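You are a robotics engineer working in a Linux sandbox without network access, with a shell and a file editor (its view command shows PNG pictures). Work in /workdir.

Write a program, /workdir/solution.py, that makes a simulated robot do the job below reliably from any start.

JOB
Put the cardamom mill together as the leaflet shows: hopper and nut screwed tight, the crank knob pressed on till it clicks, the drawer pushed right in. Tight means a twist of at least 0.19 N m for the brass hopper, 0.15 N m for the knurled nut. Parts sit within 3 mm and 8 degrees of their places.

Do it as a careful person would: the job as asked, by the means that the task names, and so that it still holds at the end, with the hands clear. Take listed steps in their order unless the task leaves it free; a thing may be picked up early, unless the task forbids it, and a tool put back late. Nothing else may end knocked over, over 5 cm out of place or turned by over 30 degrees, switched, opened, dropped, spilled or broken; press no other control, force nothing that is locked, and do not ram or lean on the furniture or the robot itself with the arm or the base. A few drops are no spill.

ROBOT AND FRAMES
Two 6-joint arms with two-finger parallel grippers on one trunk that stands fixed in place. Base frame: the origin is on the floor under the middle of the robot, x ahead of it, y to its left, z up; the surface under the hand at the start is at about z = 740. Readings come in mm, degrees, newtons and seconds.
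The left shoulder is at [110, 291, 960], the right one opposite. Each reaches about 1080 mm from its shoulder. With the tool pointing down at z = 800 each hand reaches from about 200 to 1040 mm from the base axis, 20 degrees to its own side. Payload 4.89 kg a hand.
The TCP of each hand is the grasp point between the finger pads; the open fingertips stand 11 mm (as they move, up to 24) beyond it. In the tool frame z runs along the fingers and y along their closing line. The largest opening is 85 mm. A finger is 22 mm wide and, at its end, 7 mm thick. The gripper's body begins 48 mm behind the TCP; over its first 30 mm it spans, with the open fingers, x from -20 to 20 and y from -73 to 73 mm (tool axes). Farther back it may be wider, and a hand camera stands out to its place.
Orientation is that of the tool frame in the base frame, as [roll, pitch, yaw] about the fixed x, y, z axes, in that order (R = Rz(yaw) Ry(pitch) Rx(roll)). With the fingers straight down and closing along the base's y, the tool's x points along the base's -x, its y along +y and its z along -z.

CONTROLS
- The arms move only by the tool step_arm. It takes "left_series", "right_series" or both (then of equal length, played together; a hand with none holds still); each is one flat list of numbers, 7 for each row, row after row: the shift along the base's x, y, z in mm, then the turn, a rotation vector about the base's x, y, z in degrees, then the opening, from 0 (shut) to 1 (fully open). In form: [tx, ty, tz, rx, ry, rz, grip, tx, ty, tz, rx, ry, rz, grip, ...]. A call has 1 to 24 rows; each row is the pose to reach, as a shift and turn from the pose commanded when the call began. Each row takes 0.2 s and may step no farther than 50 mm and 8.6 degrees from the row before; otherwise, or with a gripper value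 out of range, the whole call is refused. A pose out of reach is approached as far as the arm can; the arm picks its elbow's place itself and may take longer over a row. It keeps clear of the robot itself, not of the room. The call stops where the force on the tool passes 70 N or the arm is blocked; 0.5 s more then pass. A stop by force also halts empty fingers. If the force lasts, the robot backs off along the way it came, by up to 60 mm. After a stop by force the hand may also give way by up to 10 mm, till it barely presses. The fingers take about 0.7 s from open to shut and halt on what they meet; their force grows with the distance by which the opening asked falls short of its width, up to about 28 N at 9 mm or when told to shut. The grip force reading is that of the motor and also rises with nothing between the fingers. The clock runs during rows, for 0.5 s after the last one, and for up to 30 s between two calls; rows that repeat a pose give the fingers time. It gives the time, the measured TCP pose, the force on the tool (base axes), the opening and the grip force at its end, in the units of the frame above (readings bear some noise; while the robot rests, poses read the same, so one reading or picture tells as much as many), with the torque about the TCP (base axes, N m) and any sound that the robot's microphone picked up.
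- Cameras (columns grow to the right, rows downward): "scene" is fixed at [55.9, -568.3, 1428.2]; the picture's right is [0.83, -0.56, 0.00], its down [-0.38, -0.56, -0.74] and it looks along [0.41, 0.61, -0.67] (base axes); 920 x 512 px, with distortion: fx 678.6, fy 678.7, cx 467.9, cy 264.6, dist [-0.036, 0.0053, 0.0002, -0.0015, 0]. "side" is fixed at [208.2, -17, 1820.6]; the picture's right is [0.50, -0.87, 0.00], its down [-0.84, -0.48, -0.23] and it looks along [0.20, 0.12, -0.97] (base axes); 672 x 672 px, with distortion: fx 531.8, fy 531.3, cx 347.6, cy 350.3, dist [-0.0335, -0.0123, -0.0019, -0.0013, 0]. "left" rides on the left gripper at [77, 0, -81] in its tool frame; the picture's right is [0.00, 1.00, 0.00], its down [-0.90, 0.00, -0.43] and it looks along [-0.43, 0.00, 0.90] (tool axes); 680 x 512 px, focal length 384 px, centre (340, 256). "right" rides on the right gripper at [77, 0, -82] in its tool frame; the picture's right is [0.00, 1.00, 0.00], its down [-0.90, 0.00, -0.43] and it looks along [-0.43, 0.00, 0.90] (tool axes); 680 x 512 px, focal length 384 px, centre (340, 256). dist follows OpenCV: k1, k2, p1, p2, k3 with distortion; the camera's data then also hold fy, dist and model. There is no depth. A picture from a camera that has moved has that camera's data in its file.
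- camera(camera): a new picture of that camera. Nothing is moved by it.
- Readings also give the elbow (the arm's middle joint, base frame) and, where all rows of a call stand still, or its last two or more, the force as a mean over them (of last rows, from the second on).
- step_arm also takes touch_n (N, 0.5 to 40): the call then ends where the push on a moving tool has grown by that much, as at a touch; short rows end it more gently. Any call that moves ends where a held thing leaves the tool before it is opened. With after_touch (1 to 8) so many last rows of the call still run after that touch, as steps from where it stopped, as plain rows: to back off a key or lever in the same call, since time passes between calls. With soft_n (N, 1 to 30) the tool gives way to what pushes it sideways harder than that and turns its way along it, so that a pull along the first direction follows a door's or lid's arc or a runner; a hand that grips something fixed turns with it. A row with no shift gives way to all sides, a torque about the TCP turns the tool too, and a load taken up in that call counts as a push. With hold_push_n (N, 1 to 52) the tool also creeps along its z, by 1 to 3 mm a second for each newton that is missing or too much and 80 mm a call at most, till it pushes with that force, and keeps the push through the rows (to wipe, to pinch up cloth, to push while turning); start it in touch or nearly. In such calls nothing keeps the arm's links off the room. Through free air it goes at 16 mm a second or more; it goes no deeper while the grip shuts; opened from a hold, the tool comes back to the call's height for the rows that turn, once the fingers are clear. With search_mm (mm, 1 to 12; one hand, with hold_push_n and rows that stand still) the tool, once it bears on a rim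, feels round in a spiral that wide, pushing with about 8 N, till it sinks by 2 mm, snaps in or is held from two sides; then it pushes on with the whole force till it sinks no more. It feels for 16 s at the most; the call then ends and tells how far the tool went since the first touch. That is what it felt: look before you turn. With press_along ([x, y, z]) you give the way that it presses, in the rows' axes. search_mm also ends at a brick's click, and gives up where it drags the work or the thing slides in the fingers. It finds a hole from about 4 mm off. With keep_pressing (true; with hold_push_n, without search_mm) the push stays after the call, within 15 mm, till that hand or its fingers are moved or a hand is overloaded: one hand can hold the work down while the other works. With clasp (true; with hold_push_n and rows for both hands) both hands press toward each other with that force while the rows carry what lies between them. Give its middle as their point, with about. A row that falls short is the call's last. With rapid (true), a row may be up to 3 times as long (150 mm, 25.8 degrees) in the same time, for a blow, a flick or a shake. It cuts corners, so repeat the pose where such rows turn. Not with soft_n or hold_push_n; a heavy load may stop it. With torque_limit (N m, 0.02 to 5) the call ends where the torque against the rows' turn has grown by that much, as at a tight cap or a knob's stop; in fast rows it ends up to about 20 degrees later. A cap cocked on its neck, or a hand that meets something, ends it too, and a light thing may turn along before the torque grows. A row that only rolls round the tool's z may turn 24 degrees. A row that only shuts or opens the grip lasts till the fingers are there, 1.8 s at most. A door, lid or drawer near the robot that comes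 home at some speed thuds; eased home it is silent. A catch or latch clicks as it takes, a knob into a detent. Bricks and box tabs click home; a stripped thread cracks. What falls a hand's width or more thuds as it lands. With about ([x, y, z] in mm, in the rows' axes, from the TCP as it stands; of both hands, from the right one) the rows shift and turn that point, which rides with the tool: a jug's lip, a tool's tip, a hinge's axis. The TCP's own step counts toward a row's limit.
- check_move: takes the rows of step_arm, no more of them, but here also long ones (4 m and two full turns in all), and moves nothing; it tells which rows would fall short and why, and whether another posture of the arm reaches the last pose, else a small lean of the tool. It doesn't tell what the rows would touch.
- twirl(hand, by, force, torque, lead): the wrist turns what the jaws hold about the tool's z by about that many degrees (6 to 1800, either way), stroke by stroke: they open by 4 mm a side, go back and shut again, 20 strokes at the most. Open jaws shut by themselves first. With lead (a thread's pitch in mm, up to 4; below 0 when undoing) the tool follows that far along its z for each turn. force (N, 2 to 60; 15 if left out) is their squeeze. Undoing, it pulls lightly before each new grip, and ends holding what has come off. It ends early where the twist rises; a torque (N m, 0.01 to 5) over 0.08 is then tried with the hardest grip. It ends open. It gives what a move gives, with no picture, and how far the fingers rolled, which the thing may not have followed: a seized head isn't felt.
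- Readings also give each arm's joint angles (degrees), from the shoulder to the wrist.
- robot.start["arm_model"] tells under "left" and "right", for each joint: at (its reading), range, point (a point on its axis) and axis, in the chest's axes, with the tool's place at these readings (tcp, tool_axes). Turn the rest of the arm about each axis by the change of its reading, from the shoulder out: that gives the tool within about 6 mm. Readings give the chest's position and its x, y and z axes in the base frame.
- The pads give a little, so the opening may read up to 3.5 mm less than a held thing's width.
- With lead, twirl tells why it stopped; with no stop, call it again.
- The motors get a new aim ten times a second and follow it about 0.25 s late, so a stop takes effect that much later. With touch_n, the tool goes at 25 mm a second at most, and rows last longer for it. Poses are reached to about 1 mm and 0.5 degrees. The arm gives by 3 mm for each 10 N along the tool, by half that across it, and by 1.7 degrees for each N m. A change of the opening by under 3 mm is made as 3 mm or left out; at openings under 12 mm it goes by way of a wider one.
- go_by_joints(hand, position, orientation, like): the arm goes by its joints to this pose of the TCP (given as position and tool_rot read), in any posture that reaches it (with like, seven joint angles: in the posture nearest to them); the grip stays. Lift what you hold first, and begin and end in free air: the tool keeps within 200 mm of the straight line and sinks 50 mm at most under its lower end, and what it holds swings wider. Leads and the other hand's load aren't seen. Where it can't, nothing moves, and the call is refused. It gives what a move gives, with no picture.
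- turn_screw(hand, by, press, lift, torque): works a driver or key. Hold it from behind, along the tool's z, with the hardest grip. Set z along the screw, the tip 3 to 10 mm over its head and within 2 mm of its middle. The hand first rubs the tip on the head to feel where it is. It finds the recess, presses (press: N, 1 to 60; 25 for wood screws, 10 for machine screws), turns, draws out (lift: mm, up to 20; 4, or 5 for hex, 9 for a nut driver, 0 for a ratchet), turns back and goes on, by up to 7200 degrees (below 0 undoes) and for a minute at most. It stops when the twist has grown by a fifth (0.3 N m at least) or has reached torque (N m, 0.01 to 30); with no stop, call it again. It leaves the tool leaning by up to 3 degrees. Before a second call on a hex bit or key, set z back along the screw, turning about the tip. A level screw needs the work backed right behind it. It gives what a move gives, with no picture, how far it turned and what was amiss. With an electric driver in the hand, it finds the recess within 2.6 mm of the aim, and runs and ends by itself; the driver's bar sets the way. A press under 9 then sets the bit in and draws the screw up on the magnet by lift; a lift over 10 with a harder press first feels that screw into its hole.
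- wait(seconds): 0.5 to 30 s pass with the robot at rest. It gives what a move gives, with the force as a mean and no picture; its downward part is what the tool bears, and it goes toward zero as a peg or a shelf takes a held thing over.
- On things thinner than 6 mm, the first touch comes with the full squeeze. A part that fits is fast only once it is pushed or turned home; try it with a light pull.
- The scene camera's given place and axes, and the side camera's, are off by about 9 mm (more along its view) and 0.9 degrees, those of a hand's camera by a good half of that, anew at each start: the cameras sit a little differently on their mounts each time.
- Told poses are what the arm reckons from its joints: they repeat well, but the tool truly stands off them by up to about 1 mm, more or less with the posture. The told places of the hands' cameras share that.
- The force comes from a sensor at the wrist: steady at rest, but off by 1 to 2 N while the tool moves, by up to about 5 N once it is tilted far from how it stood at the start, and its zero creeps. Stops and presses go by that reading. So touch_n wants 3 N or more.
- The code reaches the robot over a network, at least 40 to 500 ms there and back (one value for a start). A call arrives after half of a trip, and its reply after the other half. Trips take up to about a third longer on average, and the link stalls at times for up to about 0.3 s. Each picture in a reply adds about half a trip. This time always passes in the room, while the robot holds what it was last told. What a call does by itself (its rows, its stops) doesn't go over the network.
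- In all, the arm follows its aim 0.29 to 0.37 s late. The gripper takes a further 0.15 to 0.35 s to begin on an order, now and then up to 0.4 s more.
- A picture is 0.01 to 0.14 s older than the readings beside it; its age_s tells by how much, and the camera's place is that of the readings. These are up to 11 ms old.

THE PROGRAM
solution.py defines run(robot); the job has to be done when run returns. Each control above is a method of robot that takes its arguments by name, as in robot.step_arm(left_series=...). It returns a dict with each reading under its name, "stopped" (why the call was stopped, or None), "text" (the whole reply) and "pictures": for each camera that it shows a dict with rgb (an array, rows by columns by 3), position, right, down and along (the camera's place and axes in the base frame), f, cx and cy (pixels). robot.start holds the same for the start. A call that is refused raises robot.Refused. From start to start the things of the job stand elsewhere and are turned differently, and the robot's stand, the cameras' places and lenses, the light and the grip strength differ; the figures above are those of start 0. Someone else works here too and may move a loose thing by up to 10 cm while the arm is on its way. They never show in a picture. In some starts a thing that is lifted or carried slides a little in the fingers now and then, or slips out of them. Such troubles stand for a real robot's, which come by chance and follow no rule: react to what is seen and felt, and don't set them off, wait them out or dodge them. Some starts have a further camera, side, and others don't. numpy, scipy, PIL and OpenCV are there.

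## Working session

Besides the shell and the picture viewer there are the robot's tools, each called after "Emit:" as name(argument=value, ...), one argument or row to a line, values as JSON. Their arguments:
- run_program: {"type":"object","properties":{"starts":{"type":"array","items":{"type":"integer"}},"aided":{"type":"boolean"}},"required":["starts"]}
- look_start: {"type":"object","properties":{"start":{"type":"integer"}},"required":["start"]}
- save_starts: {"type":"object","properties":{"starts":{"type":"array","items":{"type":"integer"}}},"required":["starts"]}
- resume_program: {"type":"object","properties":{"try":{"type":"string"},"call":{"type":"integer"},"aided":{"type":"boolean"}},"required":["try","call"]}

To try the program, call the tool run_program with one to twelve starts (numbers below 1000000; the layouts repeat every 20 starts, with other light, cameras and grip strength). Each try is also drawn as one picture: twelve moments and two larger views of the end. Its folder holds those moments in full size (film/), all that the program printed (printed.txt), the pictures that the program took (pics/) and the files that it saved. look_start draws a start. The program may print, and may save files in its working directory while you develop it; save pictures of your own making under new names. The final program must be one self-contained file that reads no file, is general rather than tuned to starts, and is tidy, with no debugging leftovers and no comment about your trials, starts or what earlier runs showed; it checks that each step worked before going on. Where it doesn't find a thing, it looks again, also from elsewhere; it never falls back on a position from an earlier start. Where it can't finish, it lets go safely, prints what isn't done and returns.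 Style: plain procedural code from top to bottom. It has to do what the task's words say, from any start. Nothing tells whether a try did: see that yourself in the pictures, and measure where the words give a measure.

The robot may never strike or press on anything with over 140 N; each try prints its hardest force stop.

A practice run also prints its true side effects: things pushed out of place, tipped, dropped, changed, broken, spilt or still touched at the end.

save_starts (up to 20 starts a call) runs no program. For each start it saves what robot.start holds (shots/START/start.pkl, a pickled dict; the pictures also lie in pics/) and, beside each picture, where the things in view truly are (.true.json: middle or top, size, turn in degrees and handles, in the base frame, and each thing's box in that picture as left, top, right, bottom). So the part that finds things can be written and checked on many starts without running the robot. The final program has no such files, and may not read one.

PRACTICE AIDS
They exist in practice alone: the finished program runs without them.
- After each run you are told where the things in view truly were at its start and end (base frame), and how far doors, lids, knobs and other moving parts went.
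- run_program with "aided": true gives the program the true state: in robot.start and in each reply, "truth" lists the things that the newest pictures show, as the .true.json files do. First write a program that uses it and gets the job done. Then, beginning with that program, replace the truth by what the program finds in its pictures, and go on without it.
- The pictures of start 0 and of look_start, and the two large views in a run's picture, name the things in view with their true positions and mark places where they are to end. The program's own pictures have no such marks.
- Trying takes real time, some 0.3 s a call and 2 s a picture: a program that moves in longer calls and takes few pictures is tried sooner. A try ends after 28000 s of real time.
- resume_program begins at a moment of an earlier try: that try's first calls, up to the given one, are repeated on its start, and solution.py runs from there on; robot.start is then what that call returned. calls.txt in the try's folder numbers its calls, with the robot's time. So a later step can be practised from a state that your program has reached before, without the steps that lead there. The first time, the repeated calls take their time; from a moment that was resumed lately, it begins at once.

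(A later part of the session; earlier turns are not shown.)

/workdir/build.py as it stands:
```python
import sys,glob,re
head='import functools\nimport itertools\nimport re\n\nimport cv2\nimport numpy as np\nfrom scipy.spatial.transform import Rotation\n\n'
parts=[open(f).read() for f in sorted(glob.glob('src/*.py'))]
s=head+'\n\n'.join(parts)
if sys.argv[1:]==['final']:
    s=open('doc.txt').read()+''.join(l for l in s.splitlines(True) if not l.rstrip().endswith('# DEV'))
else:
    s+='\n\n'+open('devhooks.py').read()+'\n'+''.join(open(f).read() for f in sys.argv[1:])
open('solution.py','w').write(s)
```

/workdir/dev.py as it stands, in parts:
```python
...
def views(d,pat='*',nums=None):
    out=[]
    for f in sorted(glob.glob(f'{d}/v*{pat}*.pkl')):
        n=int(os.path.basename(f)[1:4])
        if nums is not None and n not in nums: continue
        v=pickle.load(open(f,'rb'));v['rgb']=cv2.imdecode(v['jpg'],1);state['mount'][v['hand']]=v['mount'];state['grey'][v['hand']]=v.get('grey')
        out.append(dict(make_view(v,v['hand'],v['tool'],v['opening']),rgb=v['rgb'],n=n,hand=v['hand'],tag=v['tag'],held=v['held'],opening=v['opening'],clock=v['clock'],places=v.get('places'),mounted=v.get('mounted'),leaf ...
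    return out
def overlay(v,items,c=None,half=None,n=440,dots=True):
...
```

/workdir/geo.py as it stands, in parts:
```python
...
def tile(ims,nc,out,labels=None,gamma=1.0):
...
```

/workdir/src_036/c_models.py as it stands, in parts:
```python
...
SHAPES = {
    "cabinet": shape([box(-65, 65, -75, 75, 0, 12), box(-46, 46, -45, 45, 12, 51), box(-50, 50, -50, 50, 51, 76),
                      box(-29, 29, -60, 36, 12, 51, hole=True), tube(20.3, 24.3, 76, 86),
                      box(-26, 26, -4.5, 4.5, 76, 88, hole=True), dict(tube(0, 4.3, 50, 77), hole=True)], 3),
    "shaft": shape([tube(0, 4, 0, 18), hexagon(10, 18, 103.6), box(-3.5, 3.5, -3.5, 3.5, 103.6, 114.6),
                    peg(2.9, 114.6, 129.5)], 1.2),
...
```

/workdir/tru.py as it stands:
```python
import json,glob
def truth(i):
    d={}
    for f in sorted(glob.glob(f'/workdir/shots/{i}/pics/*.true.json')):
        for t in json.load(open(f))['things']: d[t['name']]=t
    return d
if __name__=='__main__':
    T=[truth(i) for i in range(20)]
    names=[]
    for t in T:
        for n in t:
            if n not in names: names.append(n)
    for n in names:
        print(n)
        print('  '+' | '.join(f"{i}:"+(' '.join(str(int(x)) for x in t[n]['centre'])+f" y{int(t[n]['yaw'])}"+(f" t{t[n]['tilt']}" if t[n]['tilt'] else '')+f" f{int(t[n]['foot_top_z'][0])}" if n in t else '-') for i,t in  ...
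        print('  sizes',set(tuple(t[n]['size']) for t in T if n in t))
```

Emit:
run_program(
  starts=[220,221,222,223,224,225,226,227,228,229],
)

```text
start 220: the program ran to its end; ended at 1353 s after 507 calls; force stops 0; side effects: none; picture: runs/038_start220/film.png
truly, at the start (base frame, mm): mill cabinet middle [482.0, 92.0, 783.0], turned -84.0 degrees; mill shaft middle [515.0, -83.0, 815.0], turned -90.0 degrees; cone burr middle [578.0, -221.0, 753.0], turned -50.0 degrees; ring burr middle [544.0, 286.0, 761.0], turned -132.0 degrees; bearing ring middle [438.0, 275.0, 757.0], turned -95.0 degrees; hopper lid middle [304.0, 429.0, 755.0], turned -54.0 degrees; crank arm middle [368.0, -220.0, 760.0], turned 47.0 degrees; thick washer middle [365.0, -83.0, 760.0], turned -90.0 degrees; mill drawer middle [268.0, 311.0, 767.0], turned 116.0 degrees; brass hopper middle [508.0, 477.0, 769.0], turned -60.0 degrees; knurled nut middle [429.0, -100.0, 757.0], turned 13.0 degrees; crank knob middle [440.0, -167.0, 767.0], turned 90.0 degrees; leaflet middle [721.0, 98.0, 873.0], turned -83.0 degrees; draining board middle [405.0, -125.0, 753.0], turned -90.0 degrees; bamboo board middle [405.0, 335.0, 745.0], turned -90.0 degrees
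truly, at the end (base frame, mm): mill cabinet middle [483.0, 93.0, 783.0], turned -88.0 degrees; mill shaft middle [483.0, 94.0, 861.0], turned -7.0 degrees; cone burr middle [483.0, 93.0, 829.0], turned -7.0 degrees; ring burr middle [483.0, 92.0, 827.0], turned 90.0 degrees; bearing ring middle [484.0, 93.0, 875.0], turned -88.0 degrees; hopper lid middle [484.0, 93.0, 887.0], turned -89.0 degrees; crank arm middle [486.0, 129.0, 910.0], turned 85.0 degrees; thick washer middle [483.0, 95.0, 914.0], turned 95.0 degrees; mill drawer middle [268.0, 311.0, 767.0], turned 116.0 degrees; brass hopper middle [483.0, 93.0, 845.0], turned -23.0 degrees; knurled nut middle [484.0, 95.0, 924.0], turned -159.0 degrees; crank knob middle [440.0, -167.0, 767.0], turned 90.0 degrees
cone burr: the cone burr was dropped for practice
bearing ring: the bearing ring was dropped for practice
lid: the left arm can't get there
nut: the nut was dropped for practice
nut: neither hand has room
nut: neither hand has room
nut: neither hand has room
nut: neither hand has room
nut: neither hand has room
nut: neither hand has room
nut: neither hand has room
nut: neither hand has room
nut: neither hand has room
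nut: neither hand has room
nut: neither hand has room
Not done: nut, knob, crank's direction, drawer, last check of the crank

start 221: the program ran to its end; ended at 2424 s after 1100 calls; force stops 0; side effects: none; picture: runs/038_start221/film.png
truly, at the start (base frame, mm): mill cabinet middle [484.0, 44.0, 783.0], turned 174.0 degrees; mill shaft middle [515.0, -133.0, 815.0], turned -90.0 degrees; cone burr middle [389.0, -239.0, 763.0], turned -95.0 degrees; ring burr middle [516.0, 254.0, 761.0], turned 93.0 degrees; bearing ring middle [416.0, 233.0, 757.0], turned -91.0 degrees; hopper lid middle [406.0, 314.0, 755.0], turned -22.0 degrees; crank arm middle [304.0, -279.0, 759.0], turned -126.0 degrees; thick washer middle [365.0, -133.0, 760.0], turned -90.0 degrees; mill drawer middle [276.0, 206.0, 767.0], turned 72.0 degrees; brass hopper middle [502.0, 325.0, 779.0], turned 89.0 degrees; knurled nut middle [412.0, -142.0, 757.0], turned -155.0 degrees; crank knob middle [400.0, -284.0, 753.0], turned 180.0 degrees; leaflet middle [718.0, 124.0, 873.0], turned -101.0 degrees; draining board middle [405.0, -175.0, 753.0], turned -90.0 degrees; bamboo board middle [396.0, 281.0, 745.0], turned -91.0 degrees
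truly, at the end (base frame, mm): mill cabinet middle [484.0, 42.0, 783.0], turned 164.0 degrees; mill shaft middle [483.0, 42.0, 861.0], turned 66.0 degrees; cone burr middle [483.0, 42.0, 829.0], turned 57.0 degrees; ring burr middle [483.0, 42.0, 827.0], turned -17.0 degrees; bearing ring middle [483.0, 42.0, 875.0], turned -19.0 degrees; hopper lid middle [483.0, 42.0, 887.0], turned -55.0 degrees; crank arm middle [450.0, 52.0, 911.0], turned 163.0 degrees; thick washer middle [482.0, 42.0, 914.0], turned 26.0 degrees; mill drawer middle [488.0, 57.0, 771.0], turned 164.0 degrees; brass hopper middle [484.0, 42.0, 845.0], turned 131.0 degrees; knurled nut middle [482.0, 42.0, 923.0], turned 12.0 degrees; crank knob middle [415.0, 63.0, 922.0], turned 18.0 degrees
shaft: the shaft was dropped for practice
shaft: the shaft won't go on
hopper: the hopper was dropped for practice
crank: the crank was dropped for practice
crank: the crank slipped out
nut: the nut slipped out
nut: the nut isn't where it was
nut: the nut slipped out
knob: the knob was dropped for practice
drawer: the drawer was dropped for practice
The mill is put together.

start 222: the program ran to its end; ended at 1887 s after 890 calls; force stops 0; side effects: none; picture: runs/038_start222/film.png
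truly, at the start (base frame, mm): mill cabinet middle [535.0, 23.0, 783.0], turned 10.0 degrees; mill shaft middle [550.0, -148.0, 815.0], turned -93.0 degrees; cone burr middle [416.0, -297.0, 751.0], turned 172.0 degrees; ring burr middle [556.0, 267.0, 761.0], turned -165.0 degrees; bearing ring middle [404.0, 233.0, 757.0], turned -78.0 degrees; hopper lid middle [407.0, 431.0, 745.0], turned -5.0 degrees; crank arm middle [614.0, -249.0, 757.0], turned -51.0 degrees; thick washer middle [400.0, -140.0, 760.0], turned -93.0 degrees; mill drawer middle [326.0, 363.0, 767.0], turned 1.0 degrees; brass hopper middle [565.0, 396.0, 776.0], turned -20.0 degrees; knurled nut middle [452.0, -144.0, 757.0], turned -137.0 degrees; crank knob middle [471.0, -228.0, 767.0], turned 87.0 degrees; draining board middle [438.0, -184.0, 753.0], turned -93.0 degrees; leaflet middle [787.0, 45.0, 873.0], turned -89.0 degrees; bamboo board middle [455.0, 285.0, 745.0], turned -90.0 degrees
truly, at the end (base frame, mm): mill cabinet middle [536.0, 25.0, 783.0], turned 5.0 degrees; mill shaft middle [536.0, 24.0, 861.0], turned -92.0 degrees; cone burr middle [536.0, 24.0, 829.0], turned -143.0 degrees; ring burr middle [535.0, 25.0, 827.0], turned -175.0 degrees; bearing ring middle [536.0, 24.0, 875.0], turned 6.0 degrees; hopper lid middle [536.0, 24.0, 887.0], turned -18.0 degrees; crank arm middle [571.0, 27.0, 912.0], turned 5.0 degrees; thick washer middle [537.0, 25.0, 914.0], turned -145.0 degrees; mill drawer middle [537.0, 10.0, 771.0], turned 5.0 degrees; brass hopper middle [536.0, 25.0, 845.0], turned 37.0 degrees; knurled nut middle [537.0, 24.0, 923.0], turned -178.0 degrees; crank knob middle [607.0, 31.0, 923.0], turned 142.0 degrees
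shaft: the shaft was dropped for practice
hopper: the hopper was dropped for practice
lid: the lid was dropped for practice
nut: the nut was dropped for practice
nut: there is no way to take the nut as it lies
nut: there is no way to take the nut as it lies
nut: there is no way to take the nut as it lies
nut: the nut isn't where it was
knob: the knob was dropped for practice
The mill is put together.

start 223: the program ran to its end; ended at 1733 s after 803 calls; force stops 0; side effects: none; picture: runs/038_start223/film.png
truly, at the start (base frame, mm): mill cabinet middle [677.0, -21.0, 783.0], turned 67.0 degrees; mill shaft middle [715.0, -183.0, 815.0], turned -90.0 degrees; cone burr middle [705.0, -352.0, 753.0], turned 105.0 degrees; ring burr middle [714.0, 188.0, 761.0], turned -88.0 degrees; bearing ring middle [641.0, 213.0, 757.0], turned 7.0 degrees; hopper lid middle [607.0, 314.0, 755.0], turned -13.0 degrees; crank arm middle [515.0, -324.0, 752.0], turned 1.0 degrees; thick washer middle [565.0, -183.0, 760.0], turned -90.0 degrees; mill drawer middle [487.0, 222.0, 767.0], turned 151.0 degrees; brass hopper middle [712.0, 281.0, 779.0], turned 92.0 degrees; knurled nut middle [566.0, -251.0, 757.0], turned -50.0 degrees; crank knob middle [643.0, -321.0, 758.0], turned -86.0 degrees; draining board middle [605.0, -225.0, 753.0], turned -90.0 degrees; bamboo board middle [608.0, 233.0, 745.0], turned -88.0 degrees
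truly, at the end (base frame, mm): mill cabinet middle [677.0, -18.0, 783.0], turned 15.0 degrees; mill shaft middle [678.0, -18.0, 861.0], turned 8.0 degrees; cone burr middle [678.0, -18.0, 829.0], turned 76.0 degrees; ring burr middle [677.0, -19.0, 827.0], turned 15.0 degrees; bearing ring middle [678.0, -18.0, 875.0], turned 14.0 degrees; hopper lid middle [678.0, -18.0, 887.0], turned 14.0 degrees; crank arm middle [711.0, -9.0, 912.0], turned 16.0 degrees; thick washer middle [678.0, -18.0, 914.0], turned -138.0 degrees; mill drawer middle [682.0, -32.0, 771.0], turned 15.0 degrees; brass hopper middle [677.0, -18.0, 845.0], turned 134.0 degrees; knurled nut middle [679.0, -18.0, 923.0], turned -53.0 degrees; crank knob middle [746.0, 1.0, 923.0], turned 63.0 degrees
cone burr: the cone burr was dropped for practice
ring burr: the ring burr was dropped for practice
hopper: the hopper was dropped for practice
knob: the knob was dropped for practice
drawer: the drawer was dropped for practice
drawer: there is no way to take the drawer as it lies
drawer: there is no way to take the drawer as it lies
The mill is put together.

start 224: the program ran to its end; ended at 1744 s after 806 calls; force stops 0; side effects: none; picture: runs/038_start224/film.png
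truly, at the start (base frame, mm): mill cabinet middle [493.0, -4.0, 783.0], turned -161.0 degrees; mill shaft middle [515.0, -183.0, 815.0], turned -90.0 degrees; cone burr middle [366.0, -332.0, 753.0], turned 6.0 degrees; ring burr middle [562.0, 168.0, 759.0], turned -155.0 degrees; bearing ring middle [442.0, 183.0, 757.0], turned -59.0 degrees; hopper lid middle [383.0, 308.0, 755.0], turned 110.0 degrees; crank arm middle [312.0, -286.0, 762.0], turned -106.0 degrees; thick washer middle [365.0, -183.0, 760.0], turned -90.0 degrees; mill drawer middle [267.0, 148.0, 767.0], turned -94.0 degrees; brass hopper middle [519.0, 258.0, 779.0], turned 83.0 degrees; knurled nut middle [434.0, -215.0, 757.0], turned -172.0 degrees; crank knob middle [476.0, -323.0, 757.0], turned -85.0 degrees; draining board middle [405.0, -225.0, 753.0], turned -90.0 degrees; bamboo board middle [410.0, 225.0, 745.0], turned -97.0 degrees; leaflet middle [742.0, -5.0, 873.0], turned -96.0 degrees
truly, at the end (base frame, mm): mill cabinet middle [492.0, -4.0, 783.0], turned -171.0 degrees; mill shaft middle [491.0, -4.0, 861.0], turned -178.0 degrees; cone burr middle [492.0, -4.0, 829.0], turned 118.0 degrees; ring burr middle [492.0, -4.0, 827.0], turned -171.0 degrees; bearing ring middle [492.0, -5.0, 875.0], turned 20.0 degrees; hopper lid middle [491.0, -5.0, 887.0], turned 144.0 degrees; crank arm middle [456.0, -10.0, 911.0], turned -171.0 degrees; thick washer middle [490.0, -5.0, 914.0], turned 53.0 degrees; mill drawer middle [490.0, 11.0, 771.0], turned -171.0 degrees; brass hopper middle [492.0, -4.0, 845.0], turned 140.0 degrees; knurled nut middle [490.0, -5.0, 923.0], turned 13.0 degrees; crank knob middle [421.0, -16.0, 922.0], turned -23.0 degrees
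bearing ring: the bearing ring isn't where it was
bearing ring: the bearing ring was dropped for practice
crank: the crank was dropped for practice
nut: the nut was dropped for practice
knob: the knob was dropped for practice
drawer: the drawer was dropped for practice
The mill is put together.

start 225: the program ran to its end; ended at 2323 s after 1013 calls; force stops 0; side effects: none; picture: runs/038_start225/film.png
truly, at the start (base frame, mm): mill cabinet middle [533.0, -39.0, 783.0], turned -62.0 degrees; mill shaft middle [565.0, -233.0, 815.0], turned -90.0 degrees; cone burr middle [414.0, -383.0, 753.0], turned -131.0 degrees; ring burr middle [662.0, 225.0, 751.0], turned -5.0 degrees; bearing ring middle [467.0, 162.0, 757.0], turned 173.0 degrees; hopper lid middle [347.0, 250.0, 755.0], turned -59.0 degrees; crank arm middle [529.0, -389.0, 758.0], turned 98.0 degrees; thick washer middle [415.0, -233.0, 760.0], turned -90.0 degrees; mill drawer middle [323.0, 117.0, 767.0], turned -96.0 degrees; brass hopper middle [551.0, 332.0, 769.0], turned -49.0 degrees; knurled nut middle [490.0, -233.0, 757.0], turned 90.0 degrees; crank knob middle [474.0, -339.0, 763.0], turned -60.0 degrees; draining board middle [455.0, -275.0, 753.0], turned -90.0 degrees; leaflet middle [758.0, -38.0, 873.0], turned -91.0 degrees; bamboo board middle [452.0, 187.0, 745.0], turned -85.0 degrees
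truly, at the end (base frame, mm): mill cabinet middle [533.0, -38.0, 783.0], turned -71.0 degrees; mill shaft middle [533.0, -39.0, 861.0], turned -166.0 degrees; cone burr middle [533.0, -38.0, 829.0], turned 142.0 degrees; ring burr middle [533.0, -38.0, 827.0], turned -73.0 degrees; bearing ring middle [534.0, -38.0, 875.0], turned -66.0 degrees; hopper lid middle [534.0, -38.0, 887.0], turned -34.0 degrees; crank arm middle [545.0, -72.0, 911.0], turned -72.0 degrees; thick washer middle [534.0, -39.0, 914.0], turned 125.0 degrees; mill drawer middle [519.0, -43.0, 771.0], turned -71.0 degrees; brass hopper middle [533.0, -38.0, 845.0], turned -25.0 degrees; knurled nut middle [534.0, -39.0, 923.0], turned 60.0 degrees; crank knob middle [556.0, -106.0, 922.0], turned 125.0 degrees
shaft: the shaft was dropped for practice
cone burr: the cone burr was dropped for practice
lid: the lid was dropped for practice
washer: the washer was dropped for practice
washer: the washer slipped out
washer: there is no way to take the washer as it lies
washer: the washer slipped out
washer: there is no way to take the washer as it lies
washer: there is no way to take the washer as it lies
washer: the washer slipped out
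washer: there is no way to take the washer as it lies
nut: the nut was dropped for practice
The mill is put together.

start 226: the program ran to its end; ended at 1802 s after 814 calls; force stops 0; side effects: none; picture: runs/038_start226/film.png
truly, at the start (base frame, mm): mill cabinet middle [604.0, -51.0, 783.0], turned -87.0 degrees; mill shaft middle [615.0, -183.0, 815.0], turned -90.0 degrees; cone burr middle [542.0, -323.0, 753.0], turned -2.0 degrees; ring burr middle [700.0, 323.0, 751.0], turned 135.0 degrees; bearing ring middle [489.0, 204.0, 757.0], turned 82.0 degrees; hopper lid middle [415.0, 342.0, 753.0], turned -53.0 degrees; crank arm middle [477.0, -339.0, 758.0], turned -103.0 degrees; thick washer middle [465.0, -183.0, 760.0], turned -90.0 degrees; mill drawer middle [388.0, 218.0, 767.0], turned 95.0 degrees; brass hopper middle [569.0, 351.0, 774.0], turned -81.0 degrees; knurled nut middle [512.0, -214.0, 757.0], turned -19.0 degrees; crank knob middle [540.0, -267.0, 767.0], turned 90.0 degrees; draining board middle [505.0, -225.0, 753.0], turned -90.0 degrees; bamboo board middle [495.0, 232.0, 745.0], turned -95.0 degrees; leaflet middle [806.0, -32.0, 873.0], turned -90.0 degrees
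truly, at the end (base frame, mm): mill cabinet middle [605.0, -50.0, 783.0], turned -97.0 degrees; mill shaft middle [605.0, -51.0, 861.0], turned 166.0 degrees; cone burr middle [605.0, -50.0, 829.0], turned 166.0 degrees; ring burr middle [605.0, -49.0, 827.0], turned 83.0 degrees; bearing ring middle [605.0, -51.0, 875.0], turned 75.0 degrees; hopper lid middle [605.0, -51.0, 887.0], turned -72.0 degrees; crank arm middle [600.0, -86.0, 911.0], turned -97.0 degrees; thick washer middle [605.0, -53.0, 914.0], turned 91.0 degrees; mill drawer middle [590.0, -48.0, 771.0], turned -97.0 degrees; brass hopper middle [605.0, -50.0, 845.0], turned 106.0 degrees; knurled nut middle [604.0, -53.0, 923.0], turned -7.0 degrees; crank knob middle [595.0, -122.0, 922.0], turned -144.0 degrees
shaft: the shaft was dropped for practice
hopper: the hopper was dropped for practice
lid: the lid was dropped for practice
nut: the nut was dropped for practice
drawer: the drawer was dropped for practice
The mill is put together.

start 227: the program ran to its end; ended at 1614 s after 712 calls; force stops 0; side effects: none; picture: runs/038_start227/film.png
truly, at the start (base frame, mm): mill cabinet middle [570.0, 8.0, 783.0], turned -117.0 degrees; mill shaft middle [615.0, -183.0, 815.0], turned -90.0 degrees; cone burr middle [639.0, -278.0, 763.0], turned -95.0 degrees; ring burr middle [671.0, 280.0, 751.0], turned 44.0 degrees; bearing ring middle [490.0, 189.0, 757.0], turned -100.0 degrees; hopper lid middle [477.0, 398.0, 745.0], turned 104.0 degrees; crank arm middle [460.0, -344.0, 752.0], turned 10.0 degrees; thick washer middle [465.0, -183.0, 760.0], turned -90.0 degrees; mill drawer middle [364.0, 229.0, 767.0], turned -147.0 degrees; brass hopper middle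 [590.0, 266.0, 779.0], turned 80.0 degrees; knurled nut middle [556.0, -217.0, 757.0], turned 79.0 degrees; crank knob middle [506.0, -273.0, 763.0], turned -58.0 degrees; draining board middle [505.0, -225.0, 753.0], turned -90.0 degrees; bamboo board middle [479.0, 240.0, 745.0], turned -100.0 degrees; leaflet middle [845.0, -83.0, 873.0], turned -71.0 degrees
truly, at the end (base frame, mm): mill cabinet middle [570.0, 8.0, 783.0], turned -125.0 degrees; mill shaft middle [570.0, 8.0, 861.0], turned -133.0 degrees; cone burr middle [570.0, 8.0, 829.0], turned 56.0 degrees; ring burr middle [570.0, 8.0, 827.0], turned 53.0 degrees; bearing ring middle [570.0, 8.0, 875.0], turned -129.0 degrees; hopper lid middle [571.0, 8.0, 887.0], turned 132.0 degrees; crank arm middle [550.0, -21.0, 911.0], turned -125.0 degrees; thick washer middle [570.0, 7.0, 914.0], turned -111.0 degrees; mill drawer middle [558.0, 17.0, 771.0], turned -125.0 degrees; brass hopper middle [570.0, 8.0, 845.0], turned 141.0 degrees; knurled nut middle [570.0, 7.0, 923.0], turned -80.0 degrees; crank knob middle [529.0, -50.0, 922.0], turned 13.0 degrees
ring burr: the ring burr was dropped for practice
bearing ring: the bearing ring was dropped for practice
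washer: the washer was dropped for practice
washer: there is no way to take the washer as it lies
nut: the nut was dropped for practice
knob: the knob was dropped for practice
The mill is put together.

start 228: the program ran to its end; ended at 1446 s after 757 calls; force stops 0; side effects: none; picture: runs/038_start228/film.png
truly, at the start (base frame, mm): mill cabinet middle [522.0, 62.0, 783.0], turned -6.0 degrees; mill shaft middle [515.0, -83.0, 815.0], turned -90.0 degrees; cone burr middle [473.0, -246.0, 753.0], turned -47.0 degrees; ring burr middle [563.0, 456.0, 751.0], turned -167.0 degrees; bearing ring middle [273.0, 345.0, 757.0], turned -97.0 degrees; hopper lid middle [465.0, 505.0, 745.0], turned -48.0 degrees; crank arm middle [556.0, -224.0, 752.0], turned 0.0 degrees; thick washer middle [365.0, -83.0, 760.0], turned -90.0 degrees; mill drawer middle [305.0, 231.0, 766.0], turned -161.0 degrees; brass hopper middle [510.0, 380.0, 779.0], turned 90.0 degrees; knurled nut middle [403.0, -155.0, 757.0], turned 10.0 degrees; crank knob middle [395.0, -244.0, 753.0], turned 140.0 degrees; leaflet middle [742.0, 45.0, 873.0], turned -95.0 degrees; bamboo board middle [405.0, 335.0, 745.0], turned -90.0 degrees; draining board middle [405.0, -125.0, 753.0], turned -90.0 degrees
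truly, at the end (base frame, mm): mill cabinet middle [524.0, 83.0, 783.0], turned -23.0 degrees; mill shaft middle [524.0, 84.0, 861.0], turned -4.0 degrees; cone burr middle [524.0, 83.0, 829.0], turned -1.0 degrees; bearing ring middle [524.0, 84.0, 875.0], turned 157.0 degrees; hopper lid middle [524.0, 84.0, 887.0], turned 5.0 degrees; crank arm middle [527.0, 119.0, 909.0], turned 86.0 degrees; thick washer middle [444.0, -28.0, 742.0], turned 99.0 degrees; mill drawer middle [305.0, 231.0, 766.0], turned -161.0 degrees; brass hopper middle [524.0, 83.0, 845.0], turned 154.0 degrees; knurled nut middle [403.0, -155.0, 757.0], turned 10.0 degrees; crank knob middle [395.0, -244.0, 753.0], turned 140.0 degrees
ring burr: the ring burr was dropped for practice
lid: the lid was dropped for practice
crank: the crank was dropped for practice
washer: the washer was dropped for practice
washer: there is no way to take the washer as it lies
washer: there is no way to take the washer as it lies
washer: there is no way to take the washer as it lies
washer: there is no way to take the washer as it lies
washer: there is no way to take the washer as it lies
washer: there is no way to take the washer as it lies
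washer: there is no way to take the washer as it lies
washer: there is no way to take the washer as it lies
washer: there is no way to take the washer as it lies
washer: there is no way to take the washer as it lies
washer: there is no way to take the washer as it lies
Not done: washer, nut, knob, crank's direction, drawer, last check of the crank

start 229: the program ran to its end; ended at 1372 s after 516 calls; force stops 0; side effects: none; picture: runs/038_start229/film.png
truly, at the start (base frame, mm): mill cabinet middle [598.0, -5.0, 783.0], turned -65.0 degrees; mill shaft middle [615.0, -183.0, 815.0], turned -90.0 degrees; cone burr middle [583.0, -271.0, 763.0], turned -124.0 degrees; ring burr middle [684.0, 266.0, 751.0], turned -90.0 degrees; bearing ring middle [553.0, 176.0, 757.0], turned -69.0 degrees; hopper lid middle [580.0, 378.0, 745.0], turned 93.0 degrees; crank arm middle [503.0, -305.0, 762.0], turned -84.0 degrees; thick washer middle [465.0, -183.0, 760.0], turned -90.0 degrees; mill drawer middle [398.0, 225.0, 767.0], turned 57.0 degrees; brass hopper middle [610.0, 280.0, 779.0], turned 90.0 degrees; knurled nut middle [527.0, -224.0, 757.0], turned 168.0 degrees; crank knob middle [554.0, -339.0, 753.0], turned -90.0 degrees; bamboo board middle [505.0, 235.0, 745.0], turned -90.0 degrees; draining board middle [505.0, -225.0, 753.0], turned -90.0 degrees; leaflet middle [855.0, -22.0, 873.0], turned -82.0 degrees
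truly, at the end (base frame, mm): mill cabinet middle [598.0, -4.0, 783.0], turned -74.0 degrees; mill shaft middle [598.0, -3.0, 861.0], turned 78.0 degrees; cone burr middle [598.0, -3.0, 829.0], turned -102.0 degrees; ring burr middle [598.0, -3.0, 827.0], turned 107.0 degrees; bearing ring middle [598.0, -3.0, 875.0], turned -69.0 degrees; hopper lid middle [598.0, -3.0, 887.0], turned 164.0 degrees; crank arm middle [604.0, 32.0, 910.0], turned 79.0 degrees; thick washer middle [597.0, -1.0, 914.0], turned 47.0 degrees; mill drawer middle [398.0, 225.0, 767.0], turned 57.0 degrees; brass hopper middle [598.0, -4.0, 845.0], turned 141.0 degrees; knurled nut middle [598.0, -1.0, 924.0], turned -140.0 degrees; crank knob middle [554.0, -339.0, 753.0], turned -90.0 degrees
hopper: the hopper was dropped for practice
lid: the lid was dropped for practice
crank: the crank was dropped for practice
nut: the nut was dropped for practice
nut: neither hand has room
nut: neither hand has room
nut: neither hand has room
nut: neither hand has room
nut: neither hand has room
nut: neither hand has room
nut: neither hand has room
nut: neither hand has room
nut: neither hand has room
nut: neither hand has room
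nut: neither hand has room
Not done: nut, knob, crank's direction, drawer, last check of the crank
```

```bash
cd /workdir; python3 build.py; for s in 220 229; do echo "#### $s"; awk '/DROP nut/{f=1} f' runs/038_start$s/log.txt | grep -v " still " | head -48 | cut -c1-230; done
```

```text
#### 220
[846 v101 c222] DROP nut [442.1 -12.5 848.7]
[848 v101 c223]    call step_arm None ['heard: thud']
[848 v101 c223] TROUBLE nut the nut was dropped for practice
[853 v101 c224] == survey cpu 167
[905 v113 c240] flips nut [0.56 0.57]
[905 v113 c240] search nut [487.28  14.17 735.61] yaw -175.0 tilt [ 0.2  -0.71] 0.64 before 0.18 [0.21 0.18 0.1 ] [ 0.28 -0.95 -0.25]
[905 v113 c240] == nut pick cpu 176
[925 v115 c243] flips nut [0.53 0.16]
[925 v115 c243] close nut [487.58  13.89 735.13] yaw -173.5 tilt [-1.06 -0.55] 0.60 unlike 2.5
[925 v115 c243] route nut right False pick [ 484.81   -3.72  763.46   49.45   -7.42 -122.16] place [496.87 -19.36 768.34  43.3   25.   -61.91] 1.45
[938 v116 c246] close nut [487.48  13.97 734.77] yaw -173.9 tilt [-0.21  0.25] 0.57 unlike 0.6
[943 v116 c248] gripped nut 24.8 off [ 0.62  0.51 -0.65] F [-1.   1.1  0.4]
[956 v116 c253] == nut pick cpu 178
[969 v118 c257] flips nut [0.47 0.17]
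[969 v118 c257] close nut [488.29  -2.99 734.76] yaw -133.6 tilt [0.1  0.12] 0.54 unlike 2.0
[969 v118 c257] route nut right True pick [488.3   -2.98 764.91   0.    -0.    60.07] place [483.39  93.17 945.11   0.    -0.    96.14] 0.25
[974 v119 c259] close nut [488.42  -3.13 734.76] yaw -138.3 tilt [-0.26  0.63] 0.58 unlike 3.7
[979 v119 c261] gripped nut 23.9 off [-0.13  0.3   0.21] F [-0.8 -0.3 -0.3]
[981 v119 c262] == nut put cpu 180
[985 v120 c263] held nut | [-0.06  0.29 -0.02] [-0.02  0.77  0.01] 0.54 | [-0.08  0.34 -0.  ] [-0.25  0.74 -0.04] 0.54
[985 v120 c263] cabinet [483.44  93.2  739.47] yaw -87.7 tilt [0.02 0.01] 0.74 moved [-0.06  0.1   0.01]
[985 v120 c263] shaft tip [ -0.09   0.06 185.51] -2.7 0.58
[992 v120 c266] peck nut [0. 0. 0.] 3 z 177.9 goal 181.8 F [ 0.   0.1 -0.3] lat [-0.29 -0.18]
[992 v120 c266] == nut tighten cpu 181
[999 v121 c268] kept/swept | [-70.66   7.43 178.04] 0.63 | [-73.67   7.52 182.38] 0.55
[999 v121 c268] crank [  0.72  -0.2  160.77] yaw 174.2 tilt [-4.9   1.48] heading 86.6 0.63
[1061 v121 c272] twirl [ -1.08  -0.57 202.33] [ -0.5   -0.92 -84.61] None ['chest axes: [[1.0, 0.0, 0.0], [0.0, 1.0, 0.0], [0.0, 0.0, 1.0]]', 'fingers rolled: 720.0']
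[1113 v121 c273] twirl [ -0.34  -1.9  203.33] [ -0.64  -1.2  -84.63] None ['chest axes: [[1.0, 0.0, 0.0], [0.0, 1.0, 0.0], [0.0, 0.0, 1.0]]', 'fingers rolled: 720.0']
[1169 v121 c276] twirl [  0.77   0.76 205.23] [  0.35  -0.35 -83.74] None ['chest axes: [[1.0, 0.0, 0.0], [0.0, 1.0, 0.0], [0.0, 0.0, 1.0]]', 'fingers rolled: 720.0']
[1224 v121 c279] twirl [  0.98  -1.45 206.43] [  0.57  -0.   -83.9 ] None ['chest axes: [[1.0, 0.0, 0.0], [0.0, 1.0, 0.0], [0.0, 0.0, 1.0]]', 'fingers rolled: 720.0']
[1278 v121 c282] twirl [  1.04  -0.16 207.13] [ -0.78   0.08 -84.5 ] None ['chest axes: [[1.0, 0.0, 0.0], [0.0, 1.0, 0.0], [0.0, 0.0, 1.0]]', 'fingers rolled: 720.0']
[1329 v121 c283] twirl [  0.36   0.47 206.93] [ -0.85   0.16 -85.12] None ['chest axes: [[1.0, 0.0, 0.0], [0.0, 1.0, 0.0], [0.0, 0.0, 1.0]]', 'fingers rolled: 720.0']
[1339 v121 c287] == nut inspect cpu 183
[1346 v123 c290] cabinet [482.97  92.93 739.38] yaw -87.9 tilt [0.03 0.01] 0.74 moved [ 0.25 -0.48 -0.09]
[1346 v123 c290] kept/swept | [-72.16   8.65 179.41] 0.63 | [-72.     8.68 179.48] 0.64
[1346 v123 c290] crank [ -1.04   0.27 161.42] yaw 173.6 tilt [-4.33  1.32] heading 85.7 0.63
[1346 v123 c290] inspect nut [ -1.49   0.05 172.03] yaw -2.1 tilt [-2.8   2.26] far -3.5 score 0.53
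[1346 v123 c290] == nut tighten cpu 185
[1346 v123 c290] TROUBLE nut neither hand has room
[1352 v123 c291] == nut tighten cpu 185
[1352 v123 c291] TROUBLE nut neither hand has room
[1352 v123 c291] == nut tighten cpu 185
[1352 v123 c291] TROUBLE nut neither hand has room
[1352 v123 c291] == nut tighten cpu 185
[1352 v123 c291] TROUBLE nut neither hand has room
[1352 v123 c291] == nut tighten cpu 185
[1352 v123 c291] TROUBLE nut neither hand has room
[1352 v123 c291] == nut tighten cpu 185
#### 229
[875 v113 c237] DROP nut [ 559.7 -114.8  864.8]
[876 v113 c238]    call step_arm None ['heard: thud']
[876 v113 c238] TROUBLE nut the nut was dropped for practice
[880 v113 c239] == survey cpu 179
[930 v125 c255] flips nut [0.53 0.51]
[930 v125 c255] search nut [ 611.69 -118.71  734.55] yaw 11.3 tilt [-2.9  -0.78] 0.62 before 0.18 [0.25 0.25 0.21 0.04 0.04] [ 0.25 -0.98 -0.66]
[930 v125 c255] == nut pick cpu 190
[953 v127 c258] flips nut [0.45 0.41]
[953 v127 c258] close nut [ 610.82 -119.28  734.08] yaw 14.5 tilt [1.75 3.44] 0.54 unlike 3.3
[953 v127 c258] route nut right True pick [ 611.05 -118.83  764.22    0.     -0.     73.17] place [597.8   -3.96 944.54   0.    -0.    78.64] 0.25
[958 v128 c260] close nut [ 610.93 -118.26  734.2 ] yaw 16.5 tilt [ 1.2  -2.82] 0.54 unlike 3.4
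[962 v128 c262] gripped nut 25.9 off [ 0.28 -0.31  0.34] F [1.1 0.9 0.6]
[964 v128 c263] == nut put cpu 191
[968 v129 c264] held nut | [-0.06 -0.21  0.13] [0.05 1.62 0.02] 0.55 | [-0.31 -0.21  0.45] [0.13 1.62 0.11] 0.55
[968 v129 c264] cabinet [597.37  -4.5  738.87] yaw -74.3 tilt [ 0.03 -0.01] 0.65 moved [ 0.45 -0.48 -0.02]
[968 v129 c264] shaft tip [ -2.92   1.42 185.46] 81.2 0.37
[974 v129 c267] peck nut [0. 0. 0.] 3 z 177.3 goal 181.8 F [1.1 0.6 0.1] lat [ 0.14 -0.4 ]
[974 v129 c267] == nut tighten cpu 192
[981 v130 c269] kept/swept | [-66.52  32.31 177.4 ] 0.52 | [-66.36  30.87 185.62] 0.54
[981 v130 c269] crank [ -1.43   1.52 161.08] yaw 154.7 tilt [-5.15  2.62] heading 80.4 0.52
[1048 v130 c276] twirl [ -3.29   1.36 202.93] [ -0.42  -0.28 -94.47] None ['chest axes: [[1.0, 0.0, 0.0], [0.0, 1.0, 0.0], [0.0, 0.0, 1.0]]', 'fingers rolled: 720.0']
[1100 v130 c277] twirl [ -2.75   2.56 205.63] [ -1.15   0.18 -94.97] None ['chest axes: [[1.0, 0.0, 0.0], [0.0, 1.0, 0.0], [0.0, 0.0, 1.0]]', 'fingers rolled: 720.0']
[1151 v130 c278] twirl [ -2.13   2.18 206.43] [ -1.54   0.36 -95.53] None ['chest axes: [[1.0, 0.0, 0.0], [0.0, 1.0, 0.0], [0.0, 0.0, 1.0]]', 'fingers rolled: 720.0']
[1211 v130 c281] twirl [ -2.61   1.59 208.93] [ -0.65  -1.1  -96.1 ] None ['chest axes: [[1.0, 0.0, 0.0], [0.0, 1.0, 0.0], [0.0, 0.0, 1.0]]', 'fingers rolled: 720.0']
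[1291 v130 c282] twirl [ -2.51   0.83 208.83] [-0.4  -1.73 33.67] None ['chest axes: [[1.0, 0.0, 0.0], [0.0, 1.0, 0.0], [0.0, 0.0, 1.0]]', 'fingers rolled: 720.0']
[1349 v130 c285] twirl [ -2.81   1.23 208.83] [   0.09   -0.05 -145.92] None ['chest axes: [[1.0, 0.0, 0.0], [0.0, 1.0, 0.0], [0.0, 0.0, 1.0]]', 'fingers rolled: 720.0']
[1358 v130 c289] == nut inspect cpu 195
[1364 v132 c292] cabinet [597.07  -4.03 738.88] yaw -74.3 tilt [ 0.04 -0.01] 0.72 moved [-0.53 -0.16  0.  ]
[1364 v132 c292] kept/swept | [-66.19  33.1  179.66] 0.54 | [-64.93  32.52 181.6 ] 0.58
[1364 v132 c292] crank [ -2.09   0.26 160.1 ] yaw 152.8 tilt [-1.42  0.81] heading 78.5 0.58
[1364 v132 c292] inspect nut [ -2.4    1.74 172.82] yaw 101.9 tilt [-2.2   0.47] far -2.7 score 0.49
[1364 v132 c292] == nut tighten cpu 197
[1364 v132 c292] TROUBLE nut neither hand has room
[1372 v132 c293] == nut tighten cpu 197
[1372 v132 c293] TROUBLE nut neither hand has room
[1372 v132 c293] == nut tighten cpu 197
[1372 v132 c293] TROUBLE nut neither hand has room
[1372 v132 c293] == nut tighten cpu 197
[1372 v132 c293] TROUBLE nut neither hand has room
[1372 v132 c293] == nut tighten cpu 197
[1372 v132 c293] TROUBLE nut neither hand has room
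[1372 v132 c293] == nut tighten cpu 197
[1372 v132 c293] TROUBLE nut neither hand has room
[1372 v132 c293] == nut tighten cpu 198
[1372 v132 c293] TROUBLE nut neither hand has room
[1372 v132 c293] == nut tighten cpu 198
[1372 v132 c293] TROUBLE nut neither hand has room
[1372 v132 c293] == nut tighten cpu 198
```

```bash
cd /workdir && python3 - <<'E'
from dev import *
ims=[]
for d,nums,P in (('runs/038_start220',[114,115,117,118],None),('runs/038_start229',[126,127,131,132],None)):
    V=views(d,nums=nums+[nums[-1]+1,nums[1]+1])
    byn={v['n']:v for v in V}
    for n in nums:
        v=byn[n];T=v['places']['nut']
        ims.append(overlay(v,[(SHAPES['nut'],T)],half=28,dots=False,n=330))
tile(ims,4,'/tmp/o.png')
E
python3 sumlog.py runs/038_start22[1-8] | grep -A2 -E "###|dropped|slipped|no way|won't" | grep -v -E "^--|survey" | cut -c1-200
```

```text
##### runs/038_start221 [2419 v259 c662] cra

   !!! 146 v20 shaft the shaft was dropped for practice 
  199 v32 shaft: c.78 R c.77 h.42/.74 z77.0 >77.0 z77.0 >77.0 z77.2 >77.2 z77.0 >77.0 z77.1 >77.1 z76.8 >76.7 z77.2 >77.2 z77.1 >77.0 z77.1 >77.1 z76.9 >76.9 h.73/.73 z76.6 >76.6 z76.4 >76.4 z76.7 >76
   !!! 432 v38 shaft the shaft won't go on 
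  502 v50 shaft: c.79 R c.76 h.77/.77 z56.7 far0.3(.73) 
   !!! 696 v71 hopper the hopper was dropped for practice 
  750 v83 hopper: c.71 L c.66 h.65/.65 z82.5 far0.7(.65) 
   !!! 992 v104 crank the crank was dropped for practice 
  1049 v116 crank: c.73 R(stage) c.69 
   !!! 1217 v125 crank the crank slipped out 
  1272 v137 crank: c.73 R(stage) c.72 
   !!! 1433 v155 nut the nut slipped out 
  1487 v167 nut: c.40 R c.33 
   !!! 1690 v188 nut the nut slipped out 
  1746 v200 nut: c.58 R(stage) c.70 
   !!! 2062 v213 knob the knob was dropped for practice 
  2118 v225 knob: c.81 R c.85 h.79/.81 z180.8 >166.1 {step_arm None ['heard: snap']} far0.0(.67) 
   !!! 2258 v239 drawer the drawer was dropped for practice 
  2314 v251 drawer: c.66 L c.65 h.66/.71 y-55.22 far0.6(.55) 
##### runs/038_start222 [1881 v230 c505] cra

   !!! 150 v20 shaft the shaft was dropped for practice 
  202 v32 shaft: c.69 L c.72 h.73/.73 z57.0 far1.1(.66) 
   !!! 444 v56 hopper the hopper was dropped for practice 
  496 v68 hopper: c.77 L c.70 h.67/.67 z82.7 far1.1(.71) 
   !!! 694 v83 lid the lid was dropped for practice 
  746 v95 lid: c.75 L c.74 h.70/.70 z143.0 far1.1(.79) 
   !!! 904 v116 nut the nut was dropped for practice 
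  956 v128 nut: c.50 
   !!! 977 v130 nut there is no way to take the nut as it lies 
  1031 v142 nut: c.52 
   !!! 1052 v144 nut there is no way to take the nut as it lies 
  1105 v156 nut: 
   !!! 1105 v156 nut there is no way to take the nut as it lies 
  1164 v168 nut: c.43 R c.08 
   !!! 1626 v199 knob the knob was dropped for practice 
  1680 v211 knob: c.81 R c.79 h.85/.86 z183.1 >183.2 z183.0 >183.1 z182.9 >182.9 z183.1 >183.0 z180.7 >166.2 {step_arm None ['heard: snap']} far0.7(.77) 
##### runs/038_start223 [1728 v202 c457] cra

   !!! 268 v32 cone burr the cone burr was dropped for practice 
  320 v44 cone: c.63 R c.68 h.71/.71 z102.1 far1.1(.65) 
   !!! 407 v53 ring burr the ring burr was dropped for practice 
  459 v65 ring: c.68 L c.70 h.60/.60 z77.1 far0.1(.72) 
   !!! 551 v74 hopper the hopper was dropped for practice 
  602 v86 hopper: c.75 L c.77 h.72/.73 z82.9 far1.1(.70) 
   !!! 1188 v129 knob the knob was dropped for practice 
  1240 v141 knob: c.80 R c.82 h.78/.79 z166.3 {step_arm None ['heard: snap']} far1.4(.79) 
   !!! 1387 v158 drawer the drawer was dropped for practice 
  1442 v170 drawer: 
   !!! 1442 v170 drawer there is no way to take the drawer as it lies 
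  1521 v182 drawer: 
   !!! 1568 v182 drawer there is no way to take the drawer as it lies 
  1621 v194 drawer: c.65 L c.69 h.69/.69 y-54.89 far-0.3(.53) 
##### runs/038_start224 [1739 v199 c457] cra

   !!! 489 v59 bearing ring the bearing ring was dropped for practice 
  542 v71 bearing: c.63 L c.62 h.58/.59 z128.4 far0.7(.65) 
   !!! 682 v86 crank the crank was dropped for practice 
  735 v98 crank: c.75 R c.76 h.73/.76 z161.7 far1.1(.68) 
   !!! 864 v113 nut the nut was dropped for practice 
  918 v125 nut: c.56 R(stage) c.52 
   !!! 1324 v144 knob the knob was dropped for practice 
  1380 v156 knob: c.79 R c.85 h.82/.81 z168.2 {step_arm None ['heard: snap']} far0.4(.71) 
   !!! 1570 v176 drawer the drawer was dropped for practice 
  1622 v188 drawer: c.60 L c.62 h.75/.75 y-52.15 far0.5(.53) 
##### runs/038_start225 [2317 v265 c584] cra

   !!! 172 v20 shaft the shaft was dropped for practice 
  233 v32 shaft: c.69 R c.66 h.68/.68 z56.6 far0.1(.64) 
   !!! 350 v41 cone burr the cone burr was dropped for practice 
  412 v53 cone: c.64 R c.63 h.40/.57 z102.0 far0.4(.62) 
   !!! 751 v80 lid the lid was dropped for practice 
  811 v92 lid: c.72 L c.77 h.68/.68 z142.9 far1.1(.81) 
   !!! 952 v107 washer the washer was dropped for practice 
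  1014 v119 washer: c.66 R c.73 {step_arm stopped in row 4 (right hand): the held thing left the tool; the commanded pose is now the measured one []} 
   !!! 1052 v122 washer the washer slipped out 
  1114 v134 washer: 
   !!! 1114 v134 washer there is no way to take the washer as it lies 
  1181 v146 washer: c.77 R c.71 {step_arm stopped in row 11 (right hand): the held thing left the tool; the commanded pose is now the measured one ['heard: thud']} 
   !!! 1215 v149 washer the washer slipped out 
  1278 v161 washer: 
   !!! 1306 v161 washer there is no way to take the washer as it lies 
  1368 v173 washer: c.67 
   !!! 1402 v175 washer there is no way to take the washer as it lies 
  1464 v187 washer: c.61 R c.66 {step_arm stopped in row 5 (right hand): the held thing left the tool; the commanded pose is now the measured one []} 
   !!! 1497 v190 washer the washer slipped out 
  1560 v202 washer: 
   !!! 1586 v202 washer there is no way to take the washer as it lies 
  1647 v214 washer: c.70 R c.59 h.66/.67 z173.7 far1.1(.65) 
   !!! 1728 v223 nut the nut was dropped for practice 
  1789 v235 nut: c.62 R c.61 h.61/.63 z182.2 far1.0(.57) 
##### runs/038_start226 [1796 v188 c481] cra

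   !!! 155 v20 shaft the shaft was dropped for practice 
  211 v32 shaft: c.72 R c.69 h.77/.77 z55.8 far-0.0(.65) 
   !!! 426 v53 hopper the hopper was dropped for practice 
  483 v65 hopper: c.73 L(stage) c.79 
   !!! 739 v83 lid the lid was dropped for practice 
  795 v95 lid: c.74 L c.78 h.72/.74 z142.8 far1.2(.83) 
   !!! 968 v116 nut the nut was dropped for practice 
  1025 v128 nut: c.70 R(stage) c.66 
   !!! 1571 v159 drawer the drawer was dropped for practice 
  1634 v171 drawer: c.68 L c.75 h.73/.73 y-52.16 far-0.0(.59) 
##### runs/038_start227 [1608 v180 c406] cra

   !!! 265 v32 ring burr the ring burr was dropped for practice 
  321 v44 ring: c.71 L c.64 h.56/.58 z84.6 >84.0 z77.5 far-0.1(.75) 
   !!! 533 v59 bearing ring the bearing ring was dropped for practice 
  590 v71 bearing: c.68 L c.73 h.63/.64 z128.1 far0.8(.65) 
   !!! 784 v92 washer the washer was dropped for practice 
  841 v104 washer: c.84 
   !!! 856 v106 washer there is no way to take the washer as it lies 
  914 v118 washer: c.79 L c.83 h.75/.75 z173.4 far1.2(.74) 
   !!! 992 v127 nut the nut was dropped for practice 
  1049 v139 nut: c.63 R c.63 h.63/.65 z182.8 far0.9(.62) 
   !!! 1334 v149 knob the knob was dropped for practice 
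  1392 v161 knob: c.81 R c.86 h.66/.74 z183.9 >177.3 >177.4 z177.3 >176.8 z182.1 >175.6 >175.7 {step_arm None ['heard: snap']} far-0.5(.69) 
##### runs/038_start228 [1434 v242 c411] TRO

   !!! 264 v35 ring burr the ring burr was dropped for practice 
  313 v47 ring: c.70 L c.72 h.60/.61 z77.7 far0.5(.71) 
   !!! 547 v68 lid the lid was dropped for practice 
  597 v80 lid: c.69 L c.69 h.68/.68 z142.7 far1.6(.75) 
   !!! 682 v89 crank the crank was dropped for practice 
  732 v101 crank: c.71 R c.76 h.76/.77 z162.1 far1.7(.71) 
   !!! 818 v110 washer the washer was dropped for practice 
  869 v122 washer: 
   !!! 869 v122 washer there is no way to take the washer as it lies 
  926 v134 washer: 
   !!! 926 v134 washer there is no way to take the washer as it lies 
  983 v146 washer: 
   !!! 983 v146 washer there is no way to take the washer as it lies 
  1039 v158 washer: 
   !!! 1039 v158 washer there is no way to take the washer as it lies 
  1095 v170 washer: 
   !!! 1095 v170 washer there is no way to take the washer as it lies 
  1152 v182 washer: 
   !!! 1152 v182 washer there is no way to take the washer as it lies 
  1207 v194 washer: 
   !!! 1207 v194 washer there is no way to take the washer as it lies 
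  1264 v206 washer: 
   !!! 1264 v206 washer there is no way to take the washer as it lies 
  1321 v218 washer: 
   !!! 1321 v218 washer there is no way to take the washer as it lies 
  1377 v230 washer: 
   !!! 1377 v230 washer there is no way to take the washer as it lies 
  1434 v242 washer: 
   !!! 1434 v242 washer there is no way to take the washer as it lies
```

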